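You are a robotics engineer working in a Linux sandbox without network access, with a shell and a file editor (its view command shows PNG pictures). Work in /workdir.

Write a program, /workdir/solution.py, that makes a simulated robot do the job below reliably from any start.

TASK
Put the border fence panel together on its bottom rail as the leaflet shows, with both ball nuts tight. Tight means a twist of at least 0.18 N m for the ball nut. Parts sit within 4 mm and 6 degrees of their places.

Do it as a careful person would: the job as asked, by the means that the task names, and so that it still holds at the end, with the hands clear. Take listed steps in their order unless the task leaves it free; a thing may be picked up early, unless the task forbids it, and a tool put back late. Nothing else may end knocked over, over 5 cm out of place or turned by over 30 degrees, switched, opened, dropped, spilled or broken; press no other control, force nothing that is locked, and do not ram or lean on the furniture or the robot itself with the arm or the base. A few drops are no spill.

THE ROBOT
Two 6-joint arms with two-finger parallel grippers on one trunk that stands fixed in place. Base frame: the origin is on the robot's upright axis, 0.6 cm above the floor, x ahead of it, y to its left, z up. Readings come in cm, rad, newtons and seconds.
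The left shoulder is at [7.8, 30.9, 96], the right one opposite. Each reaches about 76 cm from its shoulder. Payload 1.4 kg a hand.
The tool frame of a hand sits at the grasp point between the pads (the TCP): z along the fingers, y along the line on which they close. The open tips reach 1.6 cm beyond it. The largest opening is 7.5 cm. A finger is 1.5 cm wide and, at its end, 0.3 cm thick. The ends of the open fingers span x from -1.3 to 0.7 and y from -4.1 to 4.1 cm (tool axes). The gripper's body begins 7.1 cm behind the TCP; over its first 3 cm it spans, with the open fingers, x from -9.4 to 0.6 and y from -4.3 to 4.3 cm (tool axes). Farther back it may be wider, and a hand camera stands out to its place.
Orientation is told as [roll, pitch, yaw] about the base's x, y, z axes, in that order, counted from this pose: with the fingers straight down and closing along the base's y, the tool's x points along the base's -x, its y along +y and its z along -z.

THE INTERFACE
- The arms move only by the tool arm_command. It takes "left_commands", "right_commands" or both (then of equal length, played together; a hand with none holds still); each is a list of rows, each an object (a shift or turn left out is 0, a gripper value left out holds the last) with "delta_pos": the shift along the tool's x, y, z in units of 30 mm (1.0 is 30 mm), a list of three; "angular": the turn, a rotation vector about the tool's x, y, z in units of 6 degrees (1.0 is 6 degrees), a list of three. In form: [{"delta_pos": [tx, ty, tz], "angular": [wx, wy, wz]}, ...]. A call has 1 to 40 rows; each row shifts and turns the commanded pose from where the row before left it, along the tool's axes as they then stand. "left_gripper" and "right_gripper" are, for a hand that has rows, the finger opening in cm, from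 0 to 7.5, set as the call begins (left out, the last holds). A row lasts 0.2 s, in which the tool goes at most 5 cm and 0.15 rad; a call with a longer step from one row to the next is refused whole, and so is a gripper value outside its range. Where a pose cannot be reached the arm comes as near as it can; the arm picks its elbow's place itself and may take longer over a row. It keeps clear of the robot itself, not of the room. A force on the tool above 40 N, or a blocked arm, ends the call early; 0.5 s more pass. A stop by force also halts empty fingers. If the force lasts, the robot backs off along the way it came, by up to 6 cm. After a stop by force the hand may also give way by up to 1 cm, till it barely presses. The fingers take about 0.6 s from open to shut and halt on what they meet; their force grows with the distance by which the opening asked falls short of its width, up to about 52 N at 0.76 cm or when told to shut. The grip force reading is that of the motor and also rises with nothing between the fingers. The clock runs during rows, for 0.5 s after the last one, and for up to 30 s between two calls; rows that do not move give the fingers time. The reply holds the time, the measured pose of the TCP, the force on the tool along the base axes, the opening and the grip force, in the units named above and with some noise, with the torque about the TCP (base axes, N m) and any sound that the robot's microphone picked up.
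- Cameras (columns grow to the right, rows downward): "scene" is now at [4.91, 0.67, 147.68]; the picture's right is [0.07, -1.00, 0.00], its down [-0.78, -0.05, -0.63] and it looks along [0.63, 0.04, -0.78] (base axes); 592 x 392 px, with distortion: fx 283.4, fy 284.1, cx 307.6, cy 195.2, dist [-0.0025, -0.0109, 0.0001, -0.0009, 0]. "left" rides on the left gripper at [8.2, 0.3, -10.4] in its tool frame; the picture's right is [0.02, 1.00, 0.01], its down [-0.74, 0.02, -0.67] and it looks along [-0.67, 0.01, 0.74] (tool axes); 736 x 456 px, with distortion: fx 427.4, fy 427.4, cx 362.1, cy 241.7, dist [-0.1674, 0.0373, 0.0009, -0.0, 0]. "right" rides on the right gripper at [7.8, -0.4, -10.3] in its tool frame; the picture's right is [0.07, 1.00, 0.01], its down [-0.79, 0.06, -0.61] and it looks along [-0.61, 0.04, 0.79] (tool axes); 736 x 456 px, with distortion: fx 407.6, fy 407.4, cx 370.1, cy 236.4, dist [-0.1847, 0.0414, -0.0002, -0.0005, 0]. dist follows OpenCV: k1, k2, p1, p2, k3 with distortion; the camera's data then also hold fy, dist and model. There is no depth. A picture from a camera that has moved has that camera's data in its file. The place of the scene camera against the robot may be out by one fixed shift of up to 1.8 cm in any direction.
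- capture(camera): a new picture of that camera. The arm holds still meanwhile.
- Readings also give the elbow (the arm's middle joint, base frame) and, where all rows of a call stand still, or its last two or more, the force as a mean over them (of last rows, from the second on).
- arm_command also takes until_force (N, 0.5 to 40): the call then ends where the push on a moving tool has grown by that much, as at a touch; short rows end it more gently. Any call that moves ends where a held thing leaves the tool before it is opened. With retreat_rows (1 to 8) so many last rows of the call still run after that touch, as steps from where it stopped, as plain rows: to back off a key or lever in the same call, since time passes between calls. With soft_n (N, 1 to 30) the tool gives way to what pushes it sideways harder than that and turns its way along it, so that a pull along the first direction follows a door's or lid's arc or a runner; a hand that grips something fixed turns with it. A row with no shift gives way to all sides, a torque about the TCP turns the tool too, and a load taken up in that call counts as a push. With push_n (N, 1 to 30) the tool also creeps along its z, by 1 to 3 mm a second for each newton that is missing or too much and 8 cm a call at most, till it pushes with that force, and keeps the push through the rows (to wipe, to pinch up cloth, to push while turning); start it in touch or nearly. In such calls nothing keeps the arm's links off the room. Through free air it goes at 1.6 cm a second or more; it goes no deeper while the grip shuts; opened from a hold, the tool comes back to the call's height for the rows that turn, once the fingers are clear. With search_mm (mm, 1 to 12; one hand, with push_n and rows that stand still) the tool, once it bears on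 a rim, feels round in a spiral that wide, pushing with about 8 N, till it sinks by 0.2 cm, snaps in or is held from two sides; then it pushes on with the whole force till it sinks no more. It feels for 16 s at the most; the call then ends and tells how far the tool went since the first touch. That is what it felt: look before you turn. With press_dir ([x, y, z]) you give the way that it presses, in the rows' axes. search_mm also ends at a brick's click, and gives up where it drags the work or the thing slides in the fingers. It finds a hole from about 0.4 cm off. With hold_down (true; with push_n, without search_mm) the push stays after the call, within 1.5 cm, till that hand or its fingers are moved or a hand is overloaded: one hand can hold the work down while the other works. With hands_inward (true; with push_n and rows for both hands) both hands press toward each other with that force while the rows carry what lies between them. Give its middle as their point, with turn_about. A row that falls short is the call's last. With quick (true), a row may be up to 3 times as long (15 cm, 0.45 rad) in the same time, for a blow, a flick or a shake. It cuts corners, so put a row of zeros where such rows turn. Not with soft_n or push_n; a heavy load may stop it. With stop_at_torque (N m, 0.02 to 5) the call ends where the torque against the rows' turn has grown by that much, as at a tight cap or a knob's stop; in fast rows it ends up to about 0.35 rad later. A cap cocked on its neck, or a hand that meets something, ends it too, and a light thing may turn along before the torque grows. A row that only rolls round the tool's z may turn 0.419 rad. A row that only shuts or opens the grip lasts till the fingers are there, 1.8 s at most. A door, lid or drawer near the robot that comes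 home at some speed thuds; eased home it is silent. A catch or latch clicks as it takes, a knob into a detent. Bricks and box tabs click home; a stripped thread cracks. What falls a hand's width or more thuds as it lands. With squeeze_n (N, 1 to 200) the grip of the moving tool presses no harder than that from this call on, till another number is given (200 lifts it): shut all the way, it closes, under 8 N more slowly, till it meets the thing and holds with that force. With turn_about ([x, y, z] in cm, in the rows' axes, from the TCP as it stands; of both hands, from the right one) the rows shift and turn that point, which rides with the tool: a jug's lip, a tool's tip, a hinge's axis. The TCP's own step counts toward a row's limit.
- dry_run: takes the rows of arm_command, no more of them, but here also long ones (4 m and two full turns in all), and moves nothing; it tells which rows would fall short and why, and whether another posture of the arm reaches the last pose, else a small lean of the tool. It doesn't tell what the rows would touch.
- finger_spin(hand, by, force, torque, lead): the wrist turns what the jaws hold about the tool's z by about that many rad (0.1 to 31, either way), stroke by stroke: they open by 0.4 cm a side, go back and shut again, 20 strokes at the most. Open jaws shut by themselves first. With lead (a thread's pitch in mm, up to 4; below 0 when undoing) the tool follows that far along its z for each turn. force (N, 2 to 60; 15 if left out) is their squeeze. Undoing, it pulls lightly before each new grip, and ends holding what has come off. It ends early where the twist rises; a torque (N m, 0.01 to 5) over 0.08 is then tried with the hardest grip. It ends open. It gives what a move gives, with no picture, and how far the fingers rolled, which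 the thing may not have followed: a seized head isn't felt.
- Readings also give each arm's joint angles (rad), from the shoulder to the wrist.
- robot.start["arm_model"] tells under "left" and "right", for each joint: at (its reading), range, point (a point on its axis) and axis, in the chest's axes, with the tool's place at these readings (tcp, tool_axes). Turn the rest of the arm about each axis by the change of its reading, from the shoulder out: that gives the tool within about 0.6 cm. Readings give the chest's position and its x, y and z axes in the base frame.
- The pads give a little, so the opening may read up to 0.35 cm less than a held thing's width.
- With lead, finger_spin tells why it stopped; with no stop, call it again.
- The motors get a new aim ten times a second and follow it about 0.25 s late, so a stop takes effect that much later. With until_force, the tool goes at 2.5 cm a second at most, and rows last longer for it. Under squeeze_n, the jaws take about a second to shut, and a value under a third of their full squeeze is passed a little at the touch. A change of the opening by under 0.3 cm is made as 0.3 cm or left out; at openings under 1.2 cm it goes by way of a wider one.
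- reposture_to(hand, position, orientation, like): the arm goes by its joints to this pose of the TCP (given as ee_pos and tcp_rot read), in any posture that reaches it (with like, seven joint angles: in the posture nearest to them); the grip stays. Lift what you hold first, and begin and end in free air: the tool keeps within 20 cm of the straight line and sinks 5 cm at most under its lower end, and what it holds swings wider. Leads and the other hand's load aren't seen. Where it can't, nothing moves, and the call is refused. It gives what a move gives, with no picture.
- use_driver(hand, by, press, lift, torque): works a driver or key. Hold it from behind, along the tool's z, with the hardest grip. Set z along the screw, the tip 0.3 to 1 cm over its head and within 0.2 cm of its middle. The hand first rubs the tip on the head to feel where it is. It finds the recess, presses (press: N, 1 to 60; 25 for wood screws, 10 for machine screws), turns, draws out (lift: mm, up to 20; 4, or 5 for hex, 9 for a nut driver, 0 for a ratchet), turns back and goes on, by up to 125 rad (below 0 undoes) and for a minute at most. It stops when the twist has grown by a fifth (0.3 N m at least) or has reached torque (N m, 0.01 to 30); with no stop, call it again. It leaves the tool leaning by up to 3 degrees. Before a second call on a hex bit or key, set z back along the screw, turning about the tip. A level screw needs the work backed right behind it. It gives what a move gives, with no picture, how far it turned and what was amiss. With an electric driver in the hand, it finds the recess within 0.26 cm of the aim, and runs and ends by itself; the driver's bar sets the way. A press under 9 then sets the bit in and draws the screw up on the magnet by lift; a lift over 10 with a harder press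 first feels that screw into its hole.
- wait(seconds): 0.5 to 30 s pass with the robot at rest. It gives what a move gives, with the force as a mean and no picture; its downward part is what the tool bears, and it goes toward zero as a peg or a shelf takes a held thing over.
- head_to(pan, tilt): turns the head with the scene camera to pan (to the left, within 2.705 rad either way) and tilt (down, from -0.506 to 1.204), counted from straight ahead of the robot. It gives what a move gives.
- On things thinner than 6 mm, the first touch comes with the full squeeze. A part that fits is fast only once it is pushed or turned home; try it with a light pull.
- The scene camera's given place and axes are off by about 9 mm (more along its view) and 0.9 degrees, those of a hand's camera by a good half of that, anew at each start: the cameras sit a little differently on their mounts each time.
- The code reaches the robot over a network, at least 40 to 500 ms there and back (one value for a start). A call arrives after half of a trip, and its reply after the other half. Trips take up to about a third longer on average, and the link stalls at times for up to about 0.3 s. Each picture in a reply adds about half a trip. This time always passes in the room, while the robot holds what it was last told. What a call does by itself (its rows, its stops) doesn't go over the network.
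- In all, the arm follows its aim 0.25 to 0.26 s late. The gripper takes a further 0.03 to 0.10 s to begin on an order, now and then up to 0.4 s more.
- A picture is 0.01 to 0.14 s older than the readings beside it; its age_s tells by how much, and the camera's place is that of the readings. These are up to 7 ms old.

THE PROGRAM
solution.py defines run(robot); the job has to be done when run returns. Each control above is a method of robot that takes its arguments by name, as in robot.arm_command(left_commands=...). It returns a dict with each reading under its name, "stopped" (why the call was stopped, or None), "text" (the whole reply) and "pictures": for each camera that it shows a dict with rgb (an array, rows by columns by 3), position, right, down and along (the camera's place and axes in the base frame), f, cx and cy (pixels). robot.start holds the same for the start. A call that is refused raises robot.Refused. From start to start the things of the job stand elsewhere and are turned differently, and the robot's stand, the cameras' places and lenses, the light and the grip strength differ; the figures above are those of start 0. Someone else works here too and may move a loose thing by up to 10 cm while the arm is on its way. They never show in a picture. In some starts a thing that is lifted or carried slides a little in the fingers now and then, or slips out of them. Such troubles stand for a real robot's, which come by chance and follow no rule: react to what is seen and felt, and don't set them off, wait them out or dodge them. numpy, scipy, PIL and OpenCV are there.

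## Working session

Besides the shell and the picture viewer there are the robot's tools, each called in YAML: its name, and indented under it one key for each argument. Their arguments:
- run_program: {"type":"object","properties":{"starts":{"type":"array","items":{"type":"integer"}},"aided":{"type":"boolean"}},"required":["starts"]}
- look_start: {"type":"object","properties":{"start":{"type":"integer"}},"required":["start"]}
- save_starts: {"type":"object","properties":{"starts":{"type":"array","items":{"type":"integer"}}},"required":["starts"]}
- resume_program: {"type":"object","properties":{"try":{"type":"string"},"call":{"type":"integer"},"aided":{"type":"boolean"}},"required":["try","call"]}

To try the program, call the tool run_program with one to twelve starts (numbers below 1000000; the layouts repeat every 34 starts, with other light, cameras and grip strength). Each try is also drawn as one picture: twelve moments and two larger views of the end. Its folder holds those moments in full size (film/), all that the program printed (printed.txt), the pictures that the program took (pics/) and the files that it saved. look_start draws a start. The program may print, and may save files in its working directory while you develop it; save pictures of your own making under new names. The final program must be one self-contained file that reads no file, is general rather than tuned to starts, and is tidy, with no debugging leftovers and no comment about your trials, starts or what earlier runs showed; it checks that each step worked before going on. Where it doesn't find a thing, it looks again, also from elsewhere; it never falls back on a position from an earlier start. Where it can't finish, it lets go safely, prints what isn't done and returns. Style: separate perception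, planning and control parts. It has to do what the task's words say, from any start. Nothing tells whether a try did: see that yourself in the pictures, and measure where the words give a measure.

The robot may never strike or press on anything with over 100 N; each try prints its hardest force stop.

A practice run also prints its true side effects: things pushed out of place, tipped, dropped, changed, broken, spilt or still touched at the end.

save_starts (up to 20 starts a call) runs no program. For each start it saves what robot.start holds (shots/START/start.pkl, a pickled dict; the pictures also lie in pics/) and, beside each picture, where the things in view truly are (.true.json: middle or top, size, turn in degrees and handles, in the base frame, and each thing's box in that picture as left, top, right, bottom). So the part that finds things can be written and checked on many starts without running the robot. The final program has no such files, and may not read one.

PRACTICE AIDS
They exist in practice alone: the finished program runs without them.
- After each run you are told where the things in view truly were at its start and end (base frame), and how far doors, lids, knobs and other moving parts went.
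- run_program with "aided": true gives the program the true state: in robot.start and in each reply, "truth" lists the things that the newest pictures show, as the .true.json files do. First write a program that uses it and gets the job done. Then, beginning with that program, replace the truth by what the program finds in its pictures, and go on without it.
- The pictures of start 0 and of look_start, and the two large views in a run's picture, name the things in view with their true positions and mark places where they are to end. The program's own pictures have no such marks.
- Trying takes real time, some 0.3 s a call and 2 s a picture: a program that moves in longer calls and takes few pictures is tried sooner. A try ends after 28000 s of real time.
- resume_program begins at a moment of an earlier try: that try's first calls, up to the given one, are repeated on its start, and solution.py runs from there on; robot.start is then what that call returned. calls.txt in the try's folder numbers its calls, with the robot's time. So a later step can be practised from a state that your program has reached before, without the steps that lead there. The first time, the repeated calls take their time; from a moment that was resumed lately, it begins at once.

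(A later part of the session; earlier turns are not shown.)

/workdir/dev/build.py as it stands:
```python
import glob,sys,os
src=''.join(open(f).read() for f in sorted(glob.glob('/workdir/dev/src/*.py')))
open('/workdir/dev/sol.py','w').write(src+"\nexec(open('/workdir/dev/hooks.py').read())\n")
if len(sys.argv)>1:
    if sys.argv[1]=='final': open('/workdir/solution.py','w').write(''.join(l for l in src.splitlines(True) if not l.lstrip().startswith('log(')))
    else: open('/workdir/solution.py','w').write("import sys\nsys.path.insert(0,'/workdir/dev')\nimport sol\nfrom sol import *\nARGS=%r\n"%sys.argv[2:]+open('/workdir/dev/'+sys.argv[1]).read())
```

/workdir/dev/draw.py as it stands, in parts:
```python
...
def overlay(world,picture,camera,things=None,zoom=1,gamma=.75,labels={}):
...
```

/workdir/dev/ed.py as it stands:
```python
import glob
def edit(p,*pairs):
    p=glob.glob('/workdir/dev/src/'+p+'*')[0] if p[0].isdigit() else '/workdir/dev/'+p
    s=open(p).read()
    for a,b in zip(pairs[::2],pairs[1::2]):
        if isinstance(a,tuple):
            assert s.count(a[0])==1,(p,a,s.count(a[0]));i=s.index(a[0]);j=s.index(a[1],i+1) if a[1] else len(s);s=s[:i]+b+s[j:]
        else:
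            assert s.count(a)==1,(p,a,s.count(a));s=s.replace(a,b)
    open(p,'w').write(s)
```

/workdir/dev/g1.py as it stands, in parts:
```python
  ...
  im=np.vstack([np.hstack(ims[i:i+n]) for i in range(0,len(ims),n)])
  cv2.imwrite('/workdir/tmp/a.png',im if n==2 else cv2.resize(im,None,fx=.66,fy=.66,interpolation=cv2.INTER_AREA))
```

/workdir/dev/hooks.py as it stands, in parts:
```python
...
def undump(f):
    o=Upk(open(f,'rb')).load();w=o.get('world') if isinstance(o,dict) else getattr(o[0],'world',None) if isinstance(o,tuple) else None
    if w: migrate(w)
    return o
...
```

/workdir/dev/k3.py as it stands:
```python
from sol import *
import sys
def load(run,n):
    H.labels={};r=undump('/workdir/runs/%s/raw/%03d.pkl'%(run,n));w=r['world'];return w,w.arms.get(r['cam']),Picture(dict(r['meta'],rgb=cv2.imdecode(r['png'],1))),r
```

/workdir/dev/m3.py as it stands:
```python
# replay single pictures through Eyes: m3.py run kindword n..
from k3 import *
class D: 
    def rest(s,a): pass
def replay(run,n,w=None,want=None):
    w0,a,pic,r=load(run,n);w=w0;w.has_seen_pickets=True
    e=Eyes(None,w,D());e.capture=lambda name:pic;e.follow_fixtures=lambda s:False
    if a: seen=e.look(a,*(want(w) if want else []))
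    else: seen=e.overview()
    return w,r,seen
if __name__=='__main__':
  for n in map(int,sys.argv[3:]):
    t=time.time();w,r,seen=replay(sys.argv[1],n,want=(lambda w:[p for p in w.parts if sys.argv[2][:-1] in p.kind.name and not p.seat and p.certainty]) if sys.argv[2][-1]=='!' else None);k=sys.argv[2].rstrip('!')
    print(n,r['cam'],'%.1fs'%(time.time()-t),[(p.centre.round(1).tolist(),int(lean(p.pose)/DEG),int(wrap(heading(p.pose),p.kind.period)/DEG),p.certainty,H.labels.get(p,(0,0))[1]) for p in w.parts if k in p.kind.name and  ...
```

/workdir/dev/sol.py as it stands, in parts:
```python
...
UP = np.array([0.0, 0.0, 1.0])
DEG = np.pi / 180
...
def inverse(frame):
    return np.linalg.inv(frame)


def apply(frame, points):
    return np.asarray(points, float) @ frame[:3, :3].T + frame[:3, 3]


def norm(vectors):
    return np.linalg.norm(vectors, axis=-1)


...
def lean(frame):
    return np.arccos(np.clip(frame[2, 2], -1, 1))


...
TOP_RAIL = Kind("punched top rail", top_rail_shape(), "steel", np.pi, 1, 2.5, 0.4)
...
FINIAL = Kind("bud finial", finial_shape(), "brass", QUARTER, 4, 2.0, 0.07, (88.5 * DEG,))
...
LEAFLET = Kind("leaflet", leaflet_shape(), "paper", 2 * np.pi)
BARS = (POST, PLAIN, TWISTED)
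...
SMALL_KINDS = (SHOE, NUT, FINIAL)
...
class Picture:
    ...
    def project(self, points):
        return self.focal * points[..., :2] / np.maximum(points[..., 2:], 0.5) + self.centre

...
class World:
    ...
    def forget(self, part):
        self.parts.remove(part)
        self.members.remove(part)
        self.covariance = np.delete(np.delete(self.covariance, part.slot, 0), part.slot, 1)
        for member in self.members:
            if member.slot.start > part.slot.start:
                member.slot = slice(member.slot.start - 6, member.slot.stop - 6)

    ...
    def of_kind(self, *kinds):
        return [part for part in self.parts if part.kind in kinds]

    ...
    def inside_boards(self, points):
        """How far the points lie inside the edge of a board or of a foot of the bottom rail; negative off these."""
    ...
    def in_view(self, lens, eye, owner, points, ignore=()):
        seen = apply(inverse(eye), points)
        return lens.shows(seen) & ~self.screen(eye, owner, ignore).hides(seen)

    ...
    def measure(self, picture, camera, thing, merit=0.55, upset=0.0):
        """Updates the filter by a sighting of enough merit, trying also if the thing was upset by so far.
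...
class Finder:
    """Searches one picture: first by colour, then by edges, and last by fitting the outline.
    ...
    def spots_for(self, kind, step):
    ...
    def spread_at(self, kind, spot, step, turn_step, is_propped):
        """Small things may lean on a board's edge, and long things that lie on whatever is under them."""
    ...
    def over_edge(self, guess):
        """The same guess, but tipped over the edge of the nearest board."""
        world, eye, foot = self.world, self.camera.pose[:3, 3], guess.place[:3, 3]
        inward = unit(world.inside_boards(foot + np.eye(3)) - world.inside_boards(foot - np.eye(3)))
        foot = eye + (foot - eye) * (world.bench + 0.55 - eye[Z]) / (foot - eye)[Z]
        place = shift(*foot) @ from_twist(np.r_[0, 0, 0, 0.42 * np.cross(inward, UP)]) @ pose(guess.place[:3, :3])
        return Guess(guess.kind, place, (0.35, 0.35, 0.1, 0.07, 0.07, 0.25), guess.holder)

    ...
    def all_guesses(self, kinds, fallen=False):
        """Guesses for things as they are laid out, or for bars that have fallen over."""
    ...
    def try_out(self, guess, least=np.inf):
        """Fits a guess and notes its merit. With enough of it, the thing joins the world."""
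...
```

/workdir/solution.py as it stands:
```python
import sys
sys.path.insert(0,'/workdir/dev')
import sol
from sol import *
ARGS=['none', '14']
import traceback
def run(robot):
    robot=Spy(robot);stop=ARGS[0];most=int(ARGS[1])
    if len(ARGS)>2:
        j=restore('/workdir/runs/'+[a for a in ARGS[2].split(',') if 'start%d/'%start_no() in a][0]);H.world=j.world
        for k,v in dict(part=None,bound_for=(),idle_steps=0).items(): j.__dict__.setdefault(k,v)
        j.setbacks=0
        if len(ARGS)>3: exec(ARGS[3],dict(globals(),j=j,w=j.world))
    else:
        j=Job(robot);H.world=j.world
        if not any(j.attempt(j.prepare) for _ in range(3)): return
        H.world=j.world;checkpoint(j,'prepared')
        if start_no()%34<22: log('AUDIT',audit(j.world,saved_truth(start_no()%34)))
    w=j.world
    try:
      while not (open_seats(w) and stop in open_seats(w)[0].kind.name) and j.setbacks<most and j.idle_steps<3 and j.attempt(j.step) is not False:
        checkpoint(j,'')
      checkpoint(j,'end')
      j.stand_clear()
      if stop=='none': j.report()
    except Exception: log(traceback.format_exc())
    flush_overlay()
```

```bash
cd /workdir/dev && export OMP_NUM_THREADS=1; cat > p2.py <<'E'
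# p2.py run x y z [max] [from] [to]: crops of all pictures showing a world point -> tmp/a.png
from k3 import *
import glob
run=sys.argv[1];P=np.array(list(map(float,sys.argv[2:5])));mx=int(sys.argv[5]) if len(sys.argv)>5 else 24
a,b=(int(sys.argv[6]),int(sys.argv[7])) if len(sys.argv)>7 else (0,9999)
ims=[]
for n in range(a,min(b+1,len(glob.glob('/workdir/runs/%s/raw/*.pkl'%run)))):
    if not os.path.exists('/workdir/runs/%s/raw/%03d.pkl'%(run,n)): continue
    r=undump('/workdir/runs/%s/raw/%03d.pkl'%(run,n));w=r['world']
    if not w or r['cam']=='scene': continue
    arm=w.arms[r['cam']];eye=arm.camera.pose;d=norm(P-eye[:3,3])
    if d>55 or not w.in_view(arm.lens,eye,arm,P[None],[p for p in w.parts if norm(p.centre-P)<3])[0]: continue
    im=cv2.imdecode(r['png'],1)[...,::-1];u,v=arm.lens.project(apply(inverse(eye),P[None]))[0];s=200/(420*11/d)
    im=cv2.warpAffine(np.ascontiguousarray(im),np.array([[s,0,100-s*u],[0,s,100-s*v]]),(200,200),flags=cv2.INTER_CUBIC);im=(255*(im/255)**.75).astype(np.uint8)
    cv2.putText(im,'%d%s %.0f'%(n,r['cam'][0],d),(3,14),0,.45,(0,255,255),1);ims.append((d,n,im))
print(len(ims));ims=[i[2] for i in ims];ims=[ims[int(i)] for i in np.unique(np.linspace(0,len(ims)-1,mx).astype(int))]
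while len(ims)%6: ims.append(ims[0]*0)
cv2.imwrite('/workdir/tmp/a.png',np.vstack([np.hstack(ims[i:i+6]) for i in range(0,len(ims),6)]))
E
python3 p2.py 052_start56 46.6 -3.6 76.5 24; python3 - <<'E'
import sys;sys.path.insert(0,'/workdir/dev')
from k3 import *
w,a,p,r=load('052_start56',2);print([t for t in r['truth'] if 'finial' in t['name'] and t['centre'][0]<50])
E
```

```text
53
[{'name': 'bud finial', 'centre': [46.7, -3.7, 76.5], 'size': [2.3, 2.3, 6.3], 'yaw': -161.0, 'tilt': 44, 'foot_top_z': [73.4, 79.7]}, {'name': 'bud finial', 'centre': [36.2, -12.9, 74.6], 'size': [2.3, 2.3, 6.3], 'yaw': 5.0, 'tilt': 89, 'foot_top_z': [73.4, 75.8]}]
```

View /workdir/tmp/a.png

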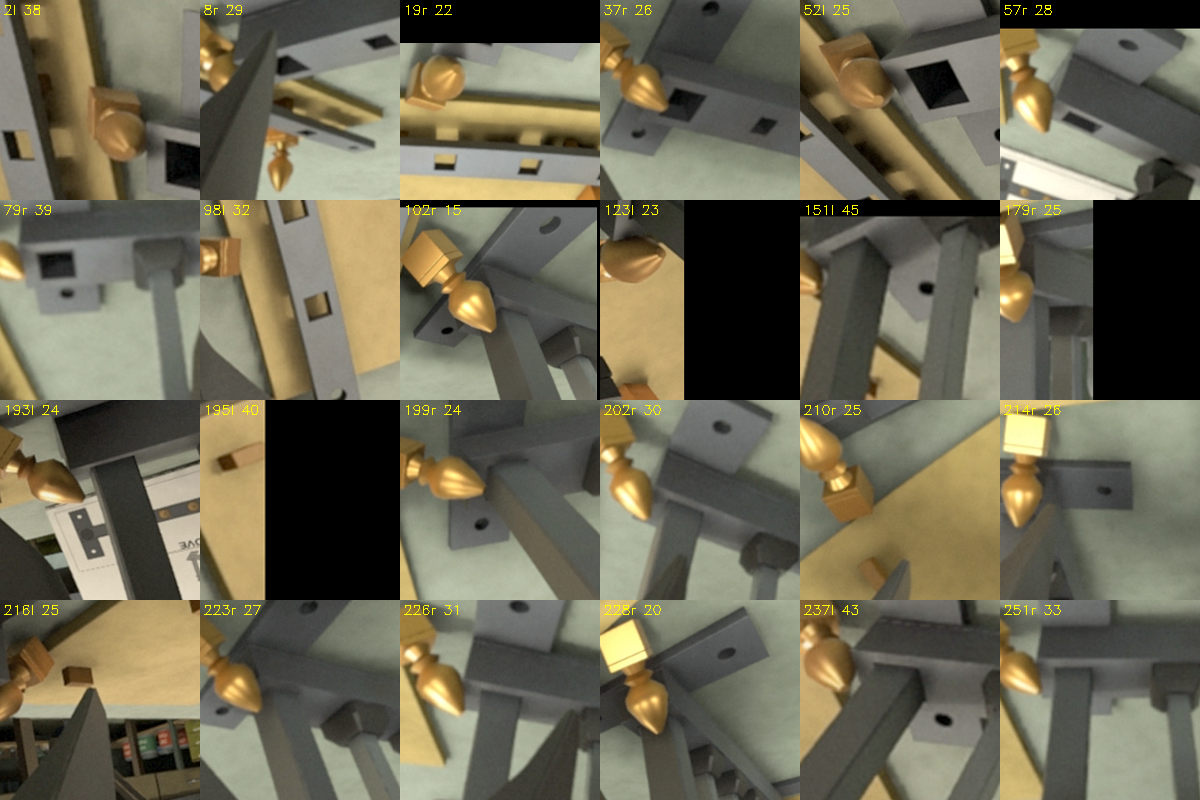

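```bash
cd /workdir/dev && cat src/40_finder.py; grep -n "class Kind" -A75 src/10_model.py
```

```text
# =============================================================================
# Perception: finding things whose places are not known
# =============================================================================

CLOSE_VIEW = 42.0
LOOK_ALIKES = ((POST,), (PLAIN, TWISTED), (TOP_RAIL,), (FINIAL,), (SHOE, NUT))


def bench_grid(world, step, low=(14, -85), high=(95, 85)):
    """Points on the bench and its boards, as far as an arm can reach and a little more."""
    xs, ys = np.meshgrid(*(np.arange(first, last, step) for first, last in zip(low, high)))
    points = np.c_[xs.ravel(), ys.ravel(), np.zeros(xs.size)]
    points = points[np.hypot(points[:, 0] - 6, np.abs(points[:, 1]) - 30) < 90]
    points[:, 2] = world.support(points)
    return points


@dataclass
class Guess:
    """Where a thing may be, with spreads in world axes about its middle, and what it stands in or on."""
    kind: Kind
    place: np.ndarray
    spread: tuple
    holder: Frame
    merit: float = 0.0


class Finder:
    """Searches one picture: first by colour, then by edges, and last by fitting the outline.

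    The unknown parts are those that this picture has not borne out; they are looked for anew.
    """

    def __init__(self, world, picture, camera, unknown=()):
        self.world, self.picture, self.camera, self.unknown = world, picture, camera, list(unknown)
        self.is_close, self.to_eye = camera is not world.head, inverse(camera.pose)
        self.pixel = 1.15 * (camera.pose[2, 3] - world.bench + 4) / picture.focal
        self.edges = picture.edge_maps((0, 0), picture.valid.shape[::-1])
        self.warmth, self.masks = self._colours()

    def pixels(self, points):
        return self.picture.project(apply(self.to_eye, points))

    def cells(self, points):
        """Row and column of the points; those outside the picture fall on its rim."""
        pixels, (rows, columns) = self.pixels(points) + 0.5, self.picture.valid.shape
        return pixels[..., 1].clip(0, rows - 1).astype(int), pixels[..., 0].clip(0, columns - 1).astype(int)

    def window(self, width):
        return np.ones((int(width / self.pixel) | 1,) * 2, np.uint8)

    def uncovered(self, boards=False, cloths=True):
        """Which pixels show neither the robot nor a known thing."""
        world, eye, mask = self.world, self.camera.pose, self.picture.valid.astype(np.uint8)
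        solids = [apply(part.pose, solid * part.size) for part in world.parts if part not in self.unknown
                  for solid in part.shape.solids[int(part.kind in (RACK, BOARD) and not boards):]]
        solids += [apply(world.table.pose, list(itertools.product(*zip(low + (0, 2, 1), high - (0, 2, 3)))))
                   for low, high in world.cloth_boxes() if cloths] + ROBOT_BODY.solids[:1]
        for arm in world.arms.values():
            solids += [apply(arm.pose, solid) for solid in hand_shape(arm.opening).solids]
            if arm is not self.camera.parent:
                solids += [centre + ring(0, radius + 0.5, sides=12) @ eye[:3, :3].T
                           for centre, radius in zip(*arm.spheres(arm.joints, arm.opening))]
        for solid in solids:
            if ((solid - eye[:3, 3]) @ eye[:3, 2]).min() > 1:
                cv2.fillConvexPoly(mask, cv2.convexHull(np.round(self.pixels(solid)).astype(np.int32)), 0)
        return cv2.erode(mask, np.ones((3, 3), np.uint8)) > 0

    def _colours(self):
        """How warm each pixel is and which material it may show, judged against the colour of the bench."""
        rgb = cv2.GaussianBlur(self.picture.rgb, (0, 0), 0.7)
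        spots = bench_grid(self.world, 1.0, (28, -60), (80, 60))
        if self.world.front is not None:
            spots = spots[(self.world.inside_boards(spots) < 0) & (self.world.inside_bench(spots) > 0)]
        samples = rgb[self.cells(spots)][self.uncovered()[self.cells(spots)]]
        red, green, blue = samples.T
        samples = samples[(green > 55) & (red < 1.45 * blue)]
        shade = rgb / (np.median(samples, axis=0) if len(samples) > 20 else np.median(rgb)) + 0.03
        red, green, blue = np.moveaxis(shade, 2, 0)
        light, warmth = shade.mean(axis=2), (red - blue) / (red + blue)
        purple = cv2.GaussianBlur((red + blue - 2 * green) / (3 * light), (0, 0), 0.7)
        darkness = light / cv2.morphologyEx(light, cv2.MORPH_CLOSE, self.window(9))
        glow = warmth - cv2.morphologyEx(warmth, cv2.MORPH_OPEN, self.window(5))
        iron = ((darkness < 0.75) & (warmth < 0.12)) | ((darkness < 0.5) & (warmth < 0.3))
        return warmth, {
            "iron": iron, "steel": iron | ((purple > 0.012) & (warmth < 0.15) & (light < 1.3)),
            "brass": (warmth > 0.3) & (glow > 0.07) & (purple < 0.05), "wood": warmth > 0.14,
            "paper": cv2.erode(darkness, self.window(8)) < 0.75,
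            "bench": (np.abs(warmth) < 0.08) & (darkness > 0.6) & (light > 0.35)}

    def colour_shares(self, spots, offsets, mask, least):
        """Which spots have enough of these offsets on the mask: 1 is right, -1 wrong and 0 covered."""
        index, right, wrong = np.arange(len(spots)), np.zeros(len(spots)), np.zeros(len(spots))
        for some in np.split(offsets, (1, 4)):
            values = mask[self.cells(spots[index, None] + some)]
            right[index] += (values > 0).sum(axis=1)
            wrong[index] += (values < 0).sum(axis=1)
            index = index[wrong[index] <= 2 + right[index]]
        shares = right / (right + wrong + 1)
        return np.where((right > 0.35 * len(offsets)) & (shares > least), shares, 0)

    def edge_merits(self, kind, turned, spots, edges):
        """How well the outline of a thing with these axes meets the picture's edges at each spot."""
        size, merits = self.world.size_of(kind), np.zeros(len(spots))
        tiles = np.floor(spots[:, :2] / (90 * self.pixel)) @ (1, 1000)
        for tile in np.unique(tiles):
            some = spots[tiles == tile]
            seen = self.to_eye @ shift(*some.mean(axis=0)) @ turned
            points, normals = OutlineFitter(self.picture, kind.shape, seen, size, np.eye(7), Screen()).outline(np.zeros(7))
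            if len(points) > 15:
                few = np.searchsorted(np.cumsum(emphasis(normals)), np.linspace(0.01, 0.99, 50))
                ways = np.round(np.arctan2(normals[few, 1], normals[few, 0]) / np.pi * EDGE_DIRECTIONS).astype(int)
                cells = self.cells(some[:, None] + apply(turned, points[few] * size))
                merits[tiles == tile] = edges[(ways % EDGE_DIRECTIONS, *cells)].mean(axis=1)
        return merits

    def spots_for(self, kind, step):
        spots, eye = bench_grid(self.world, step), self.camera.pose[:3, 3]
        if kind in LOOSE_KINDS:
            spots = spots[self.world.inside_bench(spots) > (2.5 if kind in BARS else -0.5)]
            for leaflet in self.world.of_kind(LEAFLET):
                along, back, _ = apply(inverse(leaflet.pose), spots).T
                spots = spots[(np.abs(along) > 19) | (back < 0)]
        else:
            spots[:, 2] = self.world.bench
            if kind is not BOTTOM_RAIL:
                spots = spots[norm(spots - self.world.rail.centre) < 48]
        return spots[norm(spots - eye) < CLOSE_VIEW + kind.shape.extent.max() / 2] if self.is_close else spots

    def guesses(self, kind, leaning, most):
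        """The likeliest places for a thing of this kind that rests with this lean."""
        world, size = self.world, self.world.size_of(kind)
        rest = kind.resting(leaning, size)
        length = np.abs(rest[:2, :3] * kind.shape.extent).max()
        step = max(0.3, length / 45)
        turn_step = min(2 * step / length, 0.3 if self.is_close else 0.4)
        if kind.period > np.pi:
            yaws = heading(world.rail.pose) + np.arange(-0.6, 0.6, turn_step)
        else:
            yaws = np.arange(0, kind.period if np.sin(leaning) < 0.1 else 2 * np.pi, turn_step) - np.pi
        mask = np.where(self.masks[kind.material], 1, -1).astype(np.int8)
        mask *= self.uncovered(boards=kind is BOARD, cloths=kind.material != "iron")
        edges = np.array([cv2.dilate(each, self.window(1.3 * step)) for each in self.edges])
        is_propped = kind is TOP_RAIL or (kind in BARS and leaning > 0)
        spots = self.spots_for(kind, step) + 0.6 * UP * is_propped
        near_material = cv2.dilate((mask > 0).astype(np.uint8), self.window(1 + length / 10))
        spots = spots[near_material[self.cells(spots + apply(rest, kind.shape.centre * size))] > 0]
        found = [np.zeros((0, 5))]
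        for yaw in yaws:
            turned = turn(Z, yaw) @ rest
            shares = self.colour_shares(spots, apply(turned, kind.shape.core * size), mask, 0.6)
            good = np.flatnonzero(shares)
            merits = self.edge_merits(kind, turned, spots[good], edges) + 0.3 * shares[good]
            found.append(np.c_[spots[good], np.full(len(good), yaw), merits])
        found, chosen = np.concatenate(found), []
        while len(found) and len(chosen) < most and found[:, 4].max() > 0.45:
            best = found[found[:, 4].argmax()]
            chosen.append(best)
            is_crowded = sum(norm(each[:2] - best[:2]) < 2 for each in chosen) > self.is_close
            is_alike = is_crowded | (np.abs(wrap(found[:, 3] - best[3], np.ptp(yaws) + turn_step)) < 1.5 * turn_step)
            found = found[~((norm(found[:, :2] - best[:2]) < 2) & is_alike)]
        return [Guess(kind, shift(*each[:3]) @ turn(Z, each[3]) @ rest,
                      self.spread_at(kind, each[:3], step, turn_step, is_propped), world.table) for each in chosen]

    def spread_at(self, kind, spot, step, turn_step, is_propped):
        """Small things may lean on a board's edge, and long things that lie on whatever is under them."""
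        height, tilt = 0.03, 0.003
        if is_propped:
            height, tilt = (0.6, 0.05) if kind is TOP_RAIL else (1.0, 0.12)
        elif kind is LEAFLET:
            tilt = 0.03
        elif kind in SMALL_KINDS:
            height, tilt = (0.35, 0.17) if abs(self.world.inside_boards(spot)) < 2 else (0.04, 0.015)
        return step, step, height, tilt, tilt, 0.6 * turn_step

    def over_edge(self, guess):
        """The same guess, but tipped over the edge of the nearest board."""
        world, eye, foot = self.world, self.camera.pose[:3, 3], guess.place[:3, 3]
        inward = unit(world.inside_boards(foot + np.eye(3)) - world.inside_boards(foot - np.eye(3)))
        foot = eye + (foot - eye) * (world.bench + 0.55 - eye[Z]) / (foot - eye)[Z]
        place = shift(*foot) @ from_twist(np.r_[0, 0, 0, 0.42 * np.cross(inward, UP)]) @ pose(guess.place[:3, :3])
        return Guess(guess.kind, place, (0.35, 0.35, 0.1, 0.07, 0.07, 0.25), guess.holder)

    def hunch_guesses(self, kind):
        """Where a lost part may have stayed behind. What is let go of over its seat may hang above that."""
        height = {NUT: 0.6, FINIAL: 0.4, TOP_RAIL: 1.5, **dict.fromkeys(BARS, 1.0)}.get(kind, 0.05)
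        spread = (0.4, 0.4, height, 0.03, 0.03, 0.5 / kind.shape.extent[0])
        return [Guess(kind, place, spread, self.world.rail) for lost, place in self.world.hunches if lost is kind]

    def rack_guesses(self, kind):
        holes = [(x, 0) for x in RACK_POSTS] if kind is POST else [(x, RACK_DEPTH) for x in RACK_PICKETS]
        return [Guess(kind, rack.pose @ shift(*self.world.size * np.r_[hole, RACK_FLOOR]),
                      (0.15, 0.15, 0.05, 0.006, 0.006, 0.01), rack) for rack in self.world.of_kind(RACK) for hole in holes]

    def all_guesses(self, kinds, fallen=False):
        """Guesses for things as they are laid out, or for bars that have fallen over."""
        for kind in kinds:
            may_lie = kind not in BARS and (self.is_close or kind is not SHOE)
            for leaning in kind.leans if fallen else (0, *(kind.leans + kind.props) * may_lie):
                for guess in self.guesses(kind, leaning, 2 + 2 * kind.count):
                    yield guess
                    if kind is SHOE and not leaning and abs(self.world.inside_boards(guess.place[:3, 3])) < 2:
                        yield self.over_edge(guess)
            if not fallen:
                yield from self.hunch_guesses(kind) + (self.rack_guesses(kind) if kind in BARS else [])

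    def share_in_view(self, part):
        return self.world.share_in_view(self.picture, self.camera.pose, self.camera.parent, part, self.unknown)

    def share_on_material(self, part, mask=True):
        points = apply(part.pose, part.shape.core * self.world.size)
        return (self.masks[part.kind.material] & mask)[self.cells(points)].mean()

    def is_gone(self, part, mask=True):
        """Whether the picture clearly shows that nothing of the kind is where the part should be."""
        is_near = not self.is_close or norm(part.centre - self.camera.pose[:3, 3]) < CLOSE_VIEW
        return is_near and self.share_in_view(part) > 0.8 and self.share_on_material(part, mask) < 0.15

    def block_flaw(self, part, fit):
        """What a rack's fit loses in merit if its blocks do not look redder than its board."""
        if part.kind is not RACK:
            return 0
        rows = [(0, RACK_TOP), (RACK_DEPTH, RACK_TOP), (-6, BOARD_THICKNESS), (-9, BOARD_THICKNESS)]
        points = np.array([(x, y, z) for y, z in rows for x in np.linspace(-6.5, 6.5, 20)])
        red, green, _ = self.picture.rgb[self.cells(apply(part.pose @ from_twist(fit.change), points * part.size))].T
        blocks, board = np.percentile(((red - green) / (red + green + 1)).reshape(2, -1), 70, axis=1)
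        return np.clip(0.3 - 5 * (blocks - board), 0, 0.3)

    def has_room(self, guess, centre, others):
        """Whether a thing with this middle keeps out of the other parts, and out of the rack's blocks."""
        for rack in self.world.of_kind(RACK):
            spot, boxes = apply(inverse(rack.pose), centre)[:2] / rack.size, rack.shape.boxes[1:, :, :2]
            if guess.holder is not rack and ((boxes[:, 0] < spot) & (spot < boxes[:, 1])).all(axis=1).any():
                return False
        return all(norm((centre - other.centre)[:2]) > 0.42 * (guess.kind.width + other.kind.width) for other in others)

    def try_out(self, guess, least=np.inf):
        """Fits a guess and notes its merit. With enough of it, the thing joins the world."""
        world, kind = self.world, guess.kind
        others = [other for other in world.of_kind(*[kind] if guess.holder is world.rail else LOOSE_KINDS)
                  if other not in self.unknown and not other.is_held]
        part = Part(world, kind, guess.place, guess.holder)
        part.loosen(guess.spread, shift(*part.centre))
        share = self.share_in_view(part)
        fit = world.match(self.picture, self.camera, part) if share > (0.5 if self.is_close else 0.3) else None
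        guess.merit = 0
        if fit and fit.shown > 0.4:
            centre = apply(part.pose @ from_twist(fit.change), part.shape.centre * world.size)
            if kind in FIXTURES or self.has_room(guess, centre, others):
                is_fallen = lean(guess.place) > 0.5 and not (kind is NUT and 1 < lean(guess.place) < QUARTER)
                oddness = 2 * is_fallen + (kind in BARS and guess.holder is world.table) + (guess.holder is world.rail)
                guess.merit = fit.merit - 0.2 * (1 - fit.shown) - 0.06 * oddness - self.block_flaw(part, fit)
        if guess.merit < least:
            return world.forget(part)
        if guess.holder is world.table:
            part.loosen((8, 8, 0, 0, 0, 0.3 * (kind in FIXTURES)), shift(*part.centre))
        if self.is_close or kind is TOP_RAIL:
            part.note_sighting(self.camera)
        if part.certainty and kind not in (LEAFLET, BOARD):
            return world.accept(fit)
        return world.tie(part, self.camera, fit)

    def lacks(self, kinds):
        """From afar, look-alikes are only told apart by their number, and one too many is kept in mind."""
        known = [part for part in self.world.of_kind(*kinds) if part not in self.unknown]
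        spare = SHOE in kinds and not self.is_close and self.world.missing(*kinds) > 0
        return len(known) < sum(kind.count for kind in kinds) + spare

    def find(self, kinds, guesses, least):
        """Adopts the best of the guesses, as long as the kit lacks things of these kinds."""
        guesses = list(guesses) if self.lacks(kinds) else []
        for guess in guesses:
            self.try_out(guess)
        for guess in sorted(guesses, key=lambda each: -each.merit):
            if guess.merit > least and self.lacks([guess.kind] if self.is_close else kinds):
                self.try_out(guess, least)
        self.to_eye = inverse(self.camera.pose)

    def find_front(self):
        """The bench's front edge, which runs close before the boards, as a frame with x along it and y onto the bench."""
        yaws, gaps = (each.ravel() for each in np.meshgrid(np.arange(-0.6, 0.6, 0.01), np.arange(12, 40, 0.3)))
        frames = self.world.rail.pose @ turn(Z, yaws) @ shift(y=-gaps)
        oddness = 0.004 * gaps
        for board in self.world.of_kind(RACK, BOARD):
            corners = apply(board.pose, board.shape.solids[0] * board.size)
            margins = ((corners - frames[:, None, :3, 3]) * frames[:, None, :3, Y]).sum(axis=2).min(axis=1)
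            oddness += 0.05 * np.maximum(np.abs(margins - 5.5) - 5, 0)
        along, inward, _, middle = np.moveaxis(frames[:, None, :3], -1, 0)
        line = middle + along * np.linspace(-62, 62, 50)[:, None]
        run = self.pixels(line[:, 30]) - self.pixels(line[:, 20])
        ways = np.round(np.arctan2(run[:, 0], -run[:, 1]) / np.pi * EDGE_DIRECTIONS).astype(int) % EDGE_DIRECTIONS
        on_bench = sum(self.masks["bench"][self.cells(line + depth * inward)] for depth in (1, 2.5, 4.5)) / 3
        shown = self.uncovered()[self.cells(line)]
        contrast = norm(self.picture.rgb[self.cells(line + inward)] - self.picture.rgb[self.cells(line - inward)])
        merits = self.edges[(ways[:, None], *self.cells(line))] * on_bench ** 2 * contrast / (contrast + 15)
        return frames[np.argmax((merits * shown).sum(axis=1) / (shown.sum(axis=1) + 8) - oddness)]

    def _trace_side(self, board, frame, side, slack, shown):
        """How far the board reaches toward one side of a frame, and how clearly its edge shows there."""
        size, (low, high) = self.world.size, board.shape.boxes[0, :, :2]
        reach, ahead, _, behind = np.roll(np.r_[high, -low], -side) * size
        frame = frame @ turn(Z, side * QUARTER)
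        height = BOARD_THICKNESS * size * (apply(inverse(frame), self.camera.pose[:3, 3])[0] < reach)
        outs = np.arange(reach - slack, reach + slack, 0.08)
        points = apply(frame, shift(outs[:, None], np.linspace(1.5 - behind, ahead - 1.5, 30), height)[..., :3, 3])
        inner, outer, beyond = (self.picture.sample(self.pixels(points + out * frame[:3, 0]), self.warmth)
                                for out in (-1.5 * self.pixel, 1.5 * self.pixel, 4.0))
        usable = shown[self.cells(points)]
        steps = (inner - np.abs(outer)).clip(0, 0.4) * (outer < 0.6 * inner) * np.where(beyond < 0.6 * inner, 1, 0.4)
        steps = (steps * usable).sum(axis=1) / (usable.sum(axis=1) + 6)
        return (outs[steps.argmax()] if steps.max() > 0.07 else reach) / size, steps.max()

    def trace_boards(self, slack):
        """Finds the edges of the boards, whose sizes vary, within this distance of where they are thought to be."""
        shown = self.uncovered()
        for board in self.world.of_kind(RACK, BOARD):
            yaws = np.arange(-0.2, 0.2, 0.01) if board.kind is BOARD and not self.is_close else [0.0]
            sides = np.array([[self._trace_side(board, board.pose @ turn(Z, yaw), side, slack, shown)
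                               for side in range(4)] for yaw in yaws])
            best = sides[..., 1].sum(axis=1).argmax()
            board.correct([0, 0, 0, 0, 0, yaws[best]])
            if board.kind is RACK:
                sides[best, ::2, 0] = RACK.shape.extent[0] / 2
            board.shape = board_shape(sides[best, :, 0], board.kind is RACK)

    def find_fixtures(self):
        world = self.world
        for kind in FIXTURES:
            if world.missing(kind) and (world.rail or kind is BOTTOM_RAIL):
                self.find([kind], self.guesses(kind, 0, 4), 0.2 if kind is LEAFLET else 0.3)
            world.rail = next(iter(world.of_kind(BOTTOM_RAIL)), None)
        if world.front is None and not world.missing(*FIXTURES):
            self.trace_boards(7)
            world.front = self.find_front()
            self.find_cloths()

    def find_again(self, fixture, riders):
        """Looks round a fixture for a place where it fits clearly better with all that is on it, and notes it there."""
        world, start, kept = self.world, fixture.local, self.world.covariance.copy()

        def merit_at(place):
            fixture.local = place
            fit = world.match(self.picture, self.camera, fixture, riders)
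            return fit.merit - self.block_flaw(fixture, fit) if fit and fit.shown > 0.3 else 0.3

        best, least = start, max(0.6, merit_at(start) + 0.15)
        fixture.upset(0.8)
        for guess in self.guesses(fixture.kind, 0, 5):
            offset = (guess.place - world.table.pose @ start)[:2, 3]
            place = shift(*offset) @ start @ turn(Z, wrap(heading(guess.place) - heading(start), np.pi))
            merit = merit_at(place) if norm(offset) < 13 else 0
            if merit > least:
                least, best = merit, place
        fixture.local = best
        fit = best is not start and world.match(self.picture, self.camera, fixture, riders)
        world.covariance = kept
        if fit:
            fixture.upset(4)
            world.accept(fit)

    def find_cloths(self):
        """Notes the cloths, which are all that is large, warm in colour and not a board."""
        cloth = (self.masks["wood"] & self.uncovered(boards=True)).astype(np.uint8)
        cloth = cv2.morphologyEx(cv2.morphologyEx(cloth, cv2.MORPH_CLOSE, self.window(1.5)), cv2.MORPH_OPEN, self.window(5))
        spots = bench_grid(self.world, 2.5)
        self.world.cloth = spots[(cloth[self.cells(spots + 2 * UP)] > 0) & (np.abs(spots[:, 1]) > 15)]

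    def find_parts(self):
        """Finds what the kit lacks, and drops the suspects that this explains or refutes."""
        world, least = self.world, 0.62 if self.is_close else 0.5
        for part in world.suspects if not self.is_close else []:
            world.forget(part)
        for kinds in LOOK_ALIKES:
            if kinds[0] in BARS:
                self.find(kinds, (guess for kind in kinds for guess in self.rack_guesses(kind)), least + 0.06)
        for kinds in LOOK_ALIKES:
            self.find(kinds, self.all_guesses(kinds), least)
            standing = [part for part in world.of_kind(*kinds) if lean(part.pose) < 0.5]
            if kinds[0] in BARS and len(standing) < sum(kind.count for kind in kinds):
                self.find(kinds, self.all_guesses(kinds, fallen=True), least)
        unexplained = self.uncovered() | (self.uncovered(cloths=False) & self.masks["iron"])
        for part in self.unknown:
            heirs = [other for other in world.of_kind(*LOOSE_KINDS)
                     if other not in self.unknown and norm(other.centre - part.centre) < 2.5]
            for heir in heirs:
                heir.setbacks = part.setbacks
            if heirs or self.is_gone(part, unexplained):
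                world.forget(part)
        world.hunches = [hunch for hunch in world.hunches if world.missing(hunch[0])]
        for part in world.unsure:
            kinds = next(kinds for kinds in LOOK_ALIKES if part.kind in kinds)
            if not world.missing(*([part.kind] if part.certainty else kinds)):
                world.forget(part)
385:class Kind:
386-    """A sort of thing: how it looks, its turning symmetry, how many the kit has, its width in
387-    the grip, its mass in kg, the leans in which it can lie, and those in which it may be propped."""
388-    name: str
389-    shape: Shape
390-    material: str
391-    period: float
392-    count: int = 1
393-    width: float = 0.0
394-    mass: float = 0.0
395-    leans: tuple = ()
396-    props: tuple = ()
397-
398-    @functools.lru_cache(maxsize=64)
399-    def resting(self, leaning, size):
400-        """The pose in which it rests with this lean, with its middle over the origin."""
401-        turned = turn(Y, leaning)
402-        lowest = min(apply(turned, solid)[:, 2].min() for solid in self.shape.solids)
403-        return shift(*-size * np.r_[apply(turned, self.shape.centre)[:2], lowest]) @ turned
404-
405-    def settled(self, place, size):
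406-        """The pose into which it tips when it is let go in this one."""
407-        leaning, spun = min((0, *self.leans), key=lambda each: abs(each - lean(place))), turn(Z, spin(place))
408-        return place @ inverse(self.resting(lean(place), size) @ spun) @ self.resting(leaning, size) @ spun
409-
410-
411-BOTTOM_RAIL = Kind("bottom rail", bottom_rail_shape(), "steel", np.pi)
412-SHOE = Kind("picket shoe", shoe_shape(), "iron", QUARTER, 4, 2.8, 0.05, (QUARTER, 122 * DEG, np.pi))
413-PLAIN = Kind("plain picket", picket_shape(PLAIN_LENGTH), "steel", QUARTER, 2, 1.2, 0.22, (QUARTER,))
414-TWISTED = Kind("twisted picket", picket_shape(TWISTED_LENGTH, (6.1, 15.45)), "steel", QUARTER, 2, 1.2, 0.24, (QUARTER,))
415-POST = Kind("end post", post_shape(), "steel", QUARTER, 2, 2.0, 0.15, (QUARTER,))
416-TOP_RAIL = Kind("punched top rail", top_rail_shape(), "steel", np.pi, 1, 2.5, 0.4)
417-NUT = Kind("ball nut", nut_shape(), "iron", 15 * DEG, 2, 2 * BALL_RADIUS, 0.12, (79 * DEG,), (45 * DEG, 107 * DEG))
418-FINIAL = Kind("bud finial", finial_shape(), "brass", QUARTER, 4, 2.0, 0.07, (88.5 * DEG,))
419-RACK = Kind("bar rack", loaded_rack_shape(), "wood", 2 * np.pi)
420-BOARD = Kind("board", board_shape(), "wood", 2 * np.pi)
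421-LEAFLET = Kind("leaflet", leaflet_shape(), "paper", 2 * np.pi)
422-BARS = (POST, PLAIN, TWISTED)
423-FIXTURES = (BOTTOM_RAIL, LEAFLET, RACK, BOARD)
424-SMALL_KINDS = (SHOE, NUT, FINIAL)
425-LOOSE_KINDS = (*BARS, TOP_RAIL, *SMALL_KINDS)
426-
427-# Sections of a finger: z, back x, front x, inner and outer y from the opening.
428-FINGER_SECTIONS = np.array([
429-    (-7.0, -9.4, 0.8, 0.1, 2.0), (-4.3, -9.4, 0.8, 0.1, 2.0), (-3.2, -5.85, 0.70, 0.40, 1.49),
430-    (-2.0, -3.95, 0.67, 0.20, 1.0), (-0.9, -2.65, 0.65, 0.06, 0.65), (0.3, -1.55, 0.63, 0.0, 0.495),
431-    (1.48, -0.5, 0.6, 0.0, 0.29), (1.63, -0.35, 0.5, 0.04, 0.27)])
432-FULL_OPENING, PALM = 7.5, -5.7
433-
434-
435-@functools.lru_cache(maxsize=16)
436-def hand_shape(opening):
437-    """The fingers, whose ends have an outline, and the body behind them."""
438-    shape = Shape()
439-    for side in (1, -1):
440-        rings = [ring(z, (front - back) / 2, (outer - inner) / 2, x=(front + back) / 2,
441-                      y=side * (opening + inner + outer) / 2) for z, back, front, inner, outer in FINGER_SECTIONS]
442-        shape.skin(rings[4:], foot=False).skin(rings[2:5], foot=False, head=False).skin(rings[:3], outline=False)
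443-    return shape.solid([(-9, 5.1, 4.4), (PALM, 5.1, 4.4)], outline=False, x=-4.3).finish()
444-
445-
446-def hand_spheres(opening, camera):
447-    """Rows of x, y, z and radius that cover the gripper and its camera, in tool axes."""
448-    spheres = []
449-    for z in (1.4, 0.7, 0.0, -0.9, -1.9, -3.0, -4.8):
450-        back, front, _, outer = (np.interp(z, FINGER_SECTIONS[:, 0], c) for c in FINGER_SECTIONS[:, 1:].T)
451-        radius = outer / 2
452-        for x in np.linspace(back + radius, front - radius, max(2, round((front - back) / (0.6 + radius)))):
453-            spheres += [(x, side * (opening / 2 + radius), z, radius) for side in (1, -1)]
454-    spheres += [(x, y, -7.1, 1.6) for x in np.linspace(-8, -0.8, 4) for y in (-3.0, 0, 3.0)]
455-    spheres += [(-8.0, 0, -9.4, 1.8)] + [(-4.4, 0, z, 3.2) for z in (-11, -14.5, -18)]
456-    housing = camera[:3, 3] - 1.6 * camera[:3, 2]
457-    spheres += [(*point, 0.8) for point in np.linspace((-1, 0, -12.5), housing, 8)[:-1]]
458-    return np.array(spheres + [(*housing, 1.9)])
459-
460-
```

```bash
cd /workdir/dev && export OMP_NUM_THREADS=1; python3 - <<'E'
from ed import edit
edit('10','0.07, (88.5 * DEG,))','0.07, (88.5 * DEG,), (30 * DEG, 58 * DEG))')
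edit('40','self.spread_at(kind, each[:3], step, turn_step, is_propped), world.table)','self.spread_at(kind, each[:3], step, turn_step, leaning), world.table)',
'''        is_propped = kind is TOP_RAIL or (kind in BARS and leaning > 0)
        spots = self.spots_for(kind, step) + 0.6 * UP * is_propped''','''        spots = self.spots_for(kind, step) + 0.6 * UP * (kind is TOP_RAIL or (kind in BARS and leaning > 0))''',
('    def spread_at(','    def over_edge('),'''    def spread_at(self, kind, spot, step, turn_step, leaning):
        """Small things may lean on a board's edge or on a neighbour, and long things that lie on whatever is under them."""
        height, tilt = 0.03, 0.003
        if kind is TOP_RAIL:
            height, tilt = 0.6, 0.05
        elif kind in BARS and leaning:
            height, tilt = 1.0, 0.12
        elif kind is LEAFLET:
            tilt = 0.03
        elif kind in SMALL_KINDS:
            may_lean = abs(self.world.inside_boards(spot)) < 2 or (kind is FINIAL and leaning in kind.props)
            height, tilt = (0.35, 0.17) if may_lean else (0.04, 0.015)
        return step, step, height, tilt, tilt, 0.6 * turn_step

''')
E
python3 build.py; python3 m3.py 052_start56 finial 19 37 52 57 102 193 199 202 210 214 223 228 | sed 's/\[(\[6.*\(\[4[4-9]\.\)/\1/' | cut -c1-330
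```

```text
19 right 5.1s [46.7, -3.7, 76.5], 44, -161.0), ([36.2, -12.9, 74.6], 89, 5.0)]
37 right 2.2s [46.7, -3.7, 76.5], 44, -161.0), ([36.2, -12.9, 74.6], 89, 5.0)]
52 left 2.0s [46.7, -3.7, 76.5], 43, -162.0), ([36.2, -12.9, 74.6], 89, 5.0)]
57 right 2.6s [46.7, -3.7, 76.5], 43, -162.0), ([36.2, -12.9, 74.6], 89, 5.0)]
102 right 2.1s [46.7, -3.7, 76.5], 43, -163.0), ([36.2, -12.9, 74.6], 89, 5.0)]
193 left 3.7s [([35.7, -12.2, 77.7], 87, -26, 2, '0.89/1')] [([46.7, -3.8, 76.5], 44, -163.0), ([36.1, -12.6, 77.6], 88, -23.0)]
199 right 2.6s [([45.8, -2.8, 76.6], 9, -19, 0, '0.28/1')] [([46.7, -3.8, 76.5], 44, -163.0)]
202 right 1.7s [([46.7, -3.2, 76.3], 45, 20, 1, '0.83/11')] [([46.7, -3.8, 76.5], 44, -163.0)]
210 right 3.0s [([46.3, -3.3, 76.1], 46, 18, 1, '0.75/3')] [([46.7, -3.8, 76.5], 44, -163.0)]
214 right 0.6s [([45.6, -2.7, 74.3], 110, 2, 0, '0.47/1')] [([46.7, -3.8, 76.5], 44, -163.0)]
223 right 1.6s [([45.9, -2.0, 74.8], 96, -4, 0, '0.50/8')] [([46.7, -3.8, 76.5], 44, -163.0)]
228 right 0.8s [([45.9, -2.0, 74.8], 96, -5, 0, 0)] [([46.7, -3.8, 76.5], 44, -163.0)]
```

```bash
cd /workdir/dev && export OMP_NUM_THREADS=1; sed -i "s/im=cv2.imdecode(r\['png'\],1)\[...,::-1\];/im=Picture(dict(r['meta'],rgb=cv2.imdecode(r['png'],1))).rgb[...,::-1].clip(0,255).astype(np.uint8);/" p2.py; cat > p3.py <<'E'
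# p3.py run KIND pics..: best guesses
from k3 import *
kind=globals()[sys.argv[2]];ims=[]
for n in map(int,sys.argv[3:]):
    w,a,pic,r=load(sys.argv[1],n)
    for p in [p for p in w.unsure if p.kind is kind]: w.forget(p)
    w.measure(pic,a.camera,w.rail,.62)
    f=Finder(w,pic,a.camera);gs=list(f.all_guesses([kind]))
    for g in gs: f.try_out(g)
    gs.sort(key=lambda g:-g.merit)
    print(n,len(gs),[(apply(g.place,kind.shape.centre)[:2].round(1).tolist(),int(lean(g.place)/DEG),round(g.merit,2)) for g in gs[:4]])
    if gs: f.try_out(gs[0],0.1)
    im=overlay(w,pic,a.camera,things=w.of_kind(kind),zoom=1);m=f.masks[kind.material];im[m]=im[m]//2+np.array([120,0,0],np.uint8);ims.append(cv2.resize(im,(500,310)))
while len(ims)%3: ims.append(ims[0]*0)
cv2.imwrite('/workdir/tmp/a.png',np.vstack([np.hstack(ims[i:i+3]) for i in range(0,len(ims),3)]))
E
python3 p3.py 052_start56 FINIAL 19 37 52 57 102 193 199 202 210 214 223 228 | sed 's/np.float64//g'
```

```text
19 40 [([64.1, -3.7], 0, (0.9)), ([64.1, -3.7], 0, (0.87)), ([57.5, -15.4], 0, (0.78)), ([57.8, -15.7], 0, (0.72))]
37 40 [([46.4, -3.5], 29, (0.66)), ([46.7, -2.9], 58, (0.65)), ([46.7, -2.9], 58, (0.64)), ([46.4, -5.4], 29, (0.48))]
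52 34 [([46.7, -3.8], 29, (0.58)), ([46.4, -3.2], 58, (0.58)), ([47.7, -3.8], 58, (0.53)), ([59.4, 2.5], 58, (0.43))]
57 40 [([46.2, -2.8], 29, (0.61)), ([46.5, -3.2], 29, (0.57)), ([50.1, 0.2], 58, (0.46)), ([48.2, -4.0], 0, (0.45))]
102 35 [([46.4, -3.5], 29, (0.67)), ([46.4, -3.2], 58, (0.66)), ([46.8, -2.9], 58, (0.61)), ([46.8, -3.1], 29, (0.41))]
193 40 [([47.6, -2.9], 58, (0.57)), ([51.9, 0.2], 58, (0.52)), ([56.5, 2.8], 88, (0.47)), ([49.8, 0.5], 58, (0.46))]
199 40 [([47.0, -3.2], 58, (0.62)), ([46.7, -3.2], 58, (0.58)), ([46.4, -3.8], 29, (0.56)), ([47.0, -4.9], 0, (0.49))]
202 29 [([46.4, -3.8], 29, (0.67)), ([47.0, -3.2], 58, (0.66)), ([46.2, -2.9], 29, (0.6)), ([48.3, -1.2], 58, (0.52))]
210 39 [([46.4, -3.5], 58, (0.62)), ([46.7, -3.2], 29, (0.57)), ([46.4, -2.5], 0, (0.51)), ([45.8, -3.4], 0, (0.5))]
214 4 [([48.2, -11.1], 29, (0.21)), ([57.3, -4.5], 58, (0.11)), ([59.5, -2.5], 88, 0), ([59.5, -3.1], 88, 0)]
223 29 [([46.4, -3.8], 29, (0.58)), ([46.7, -2.9], 58, (0.57)), ([46.5, -3.8], 29, (0.53)), ([47.0, -2.9], 58, (0.52))]
228 8 [([47.9, -11.1], 58, (0.27)), ([33.6, 19.7], 29, (0.26)), ([31.4, 19.8], 29, (0.23)), ([57.0, -4.2], 58, (0.23))]
```

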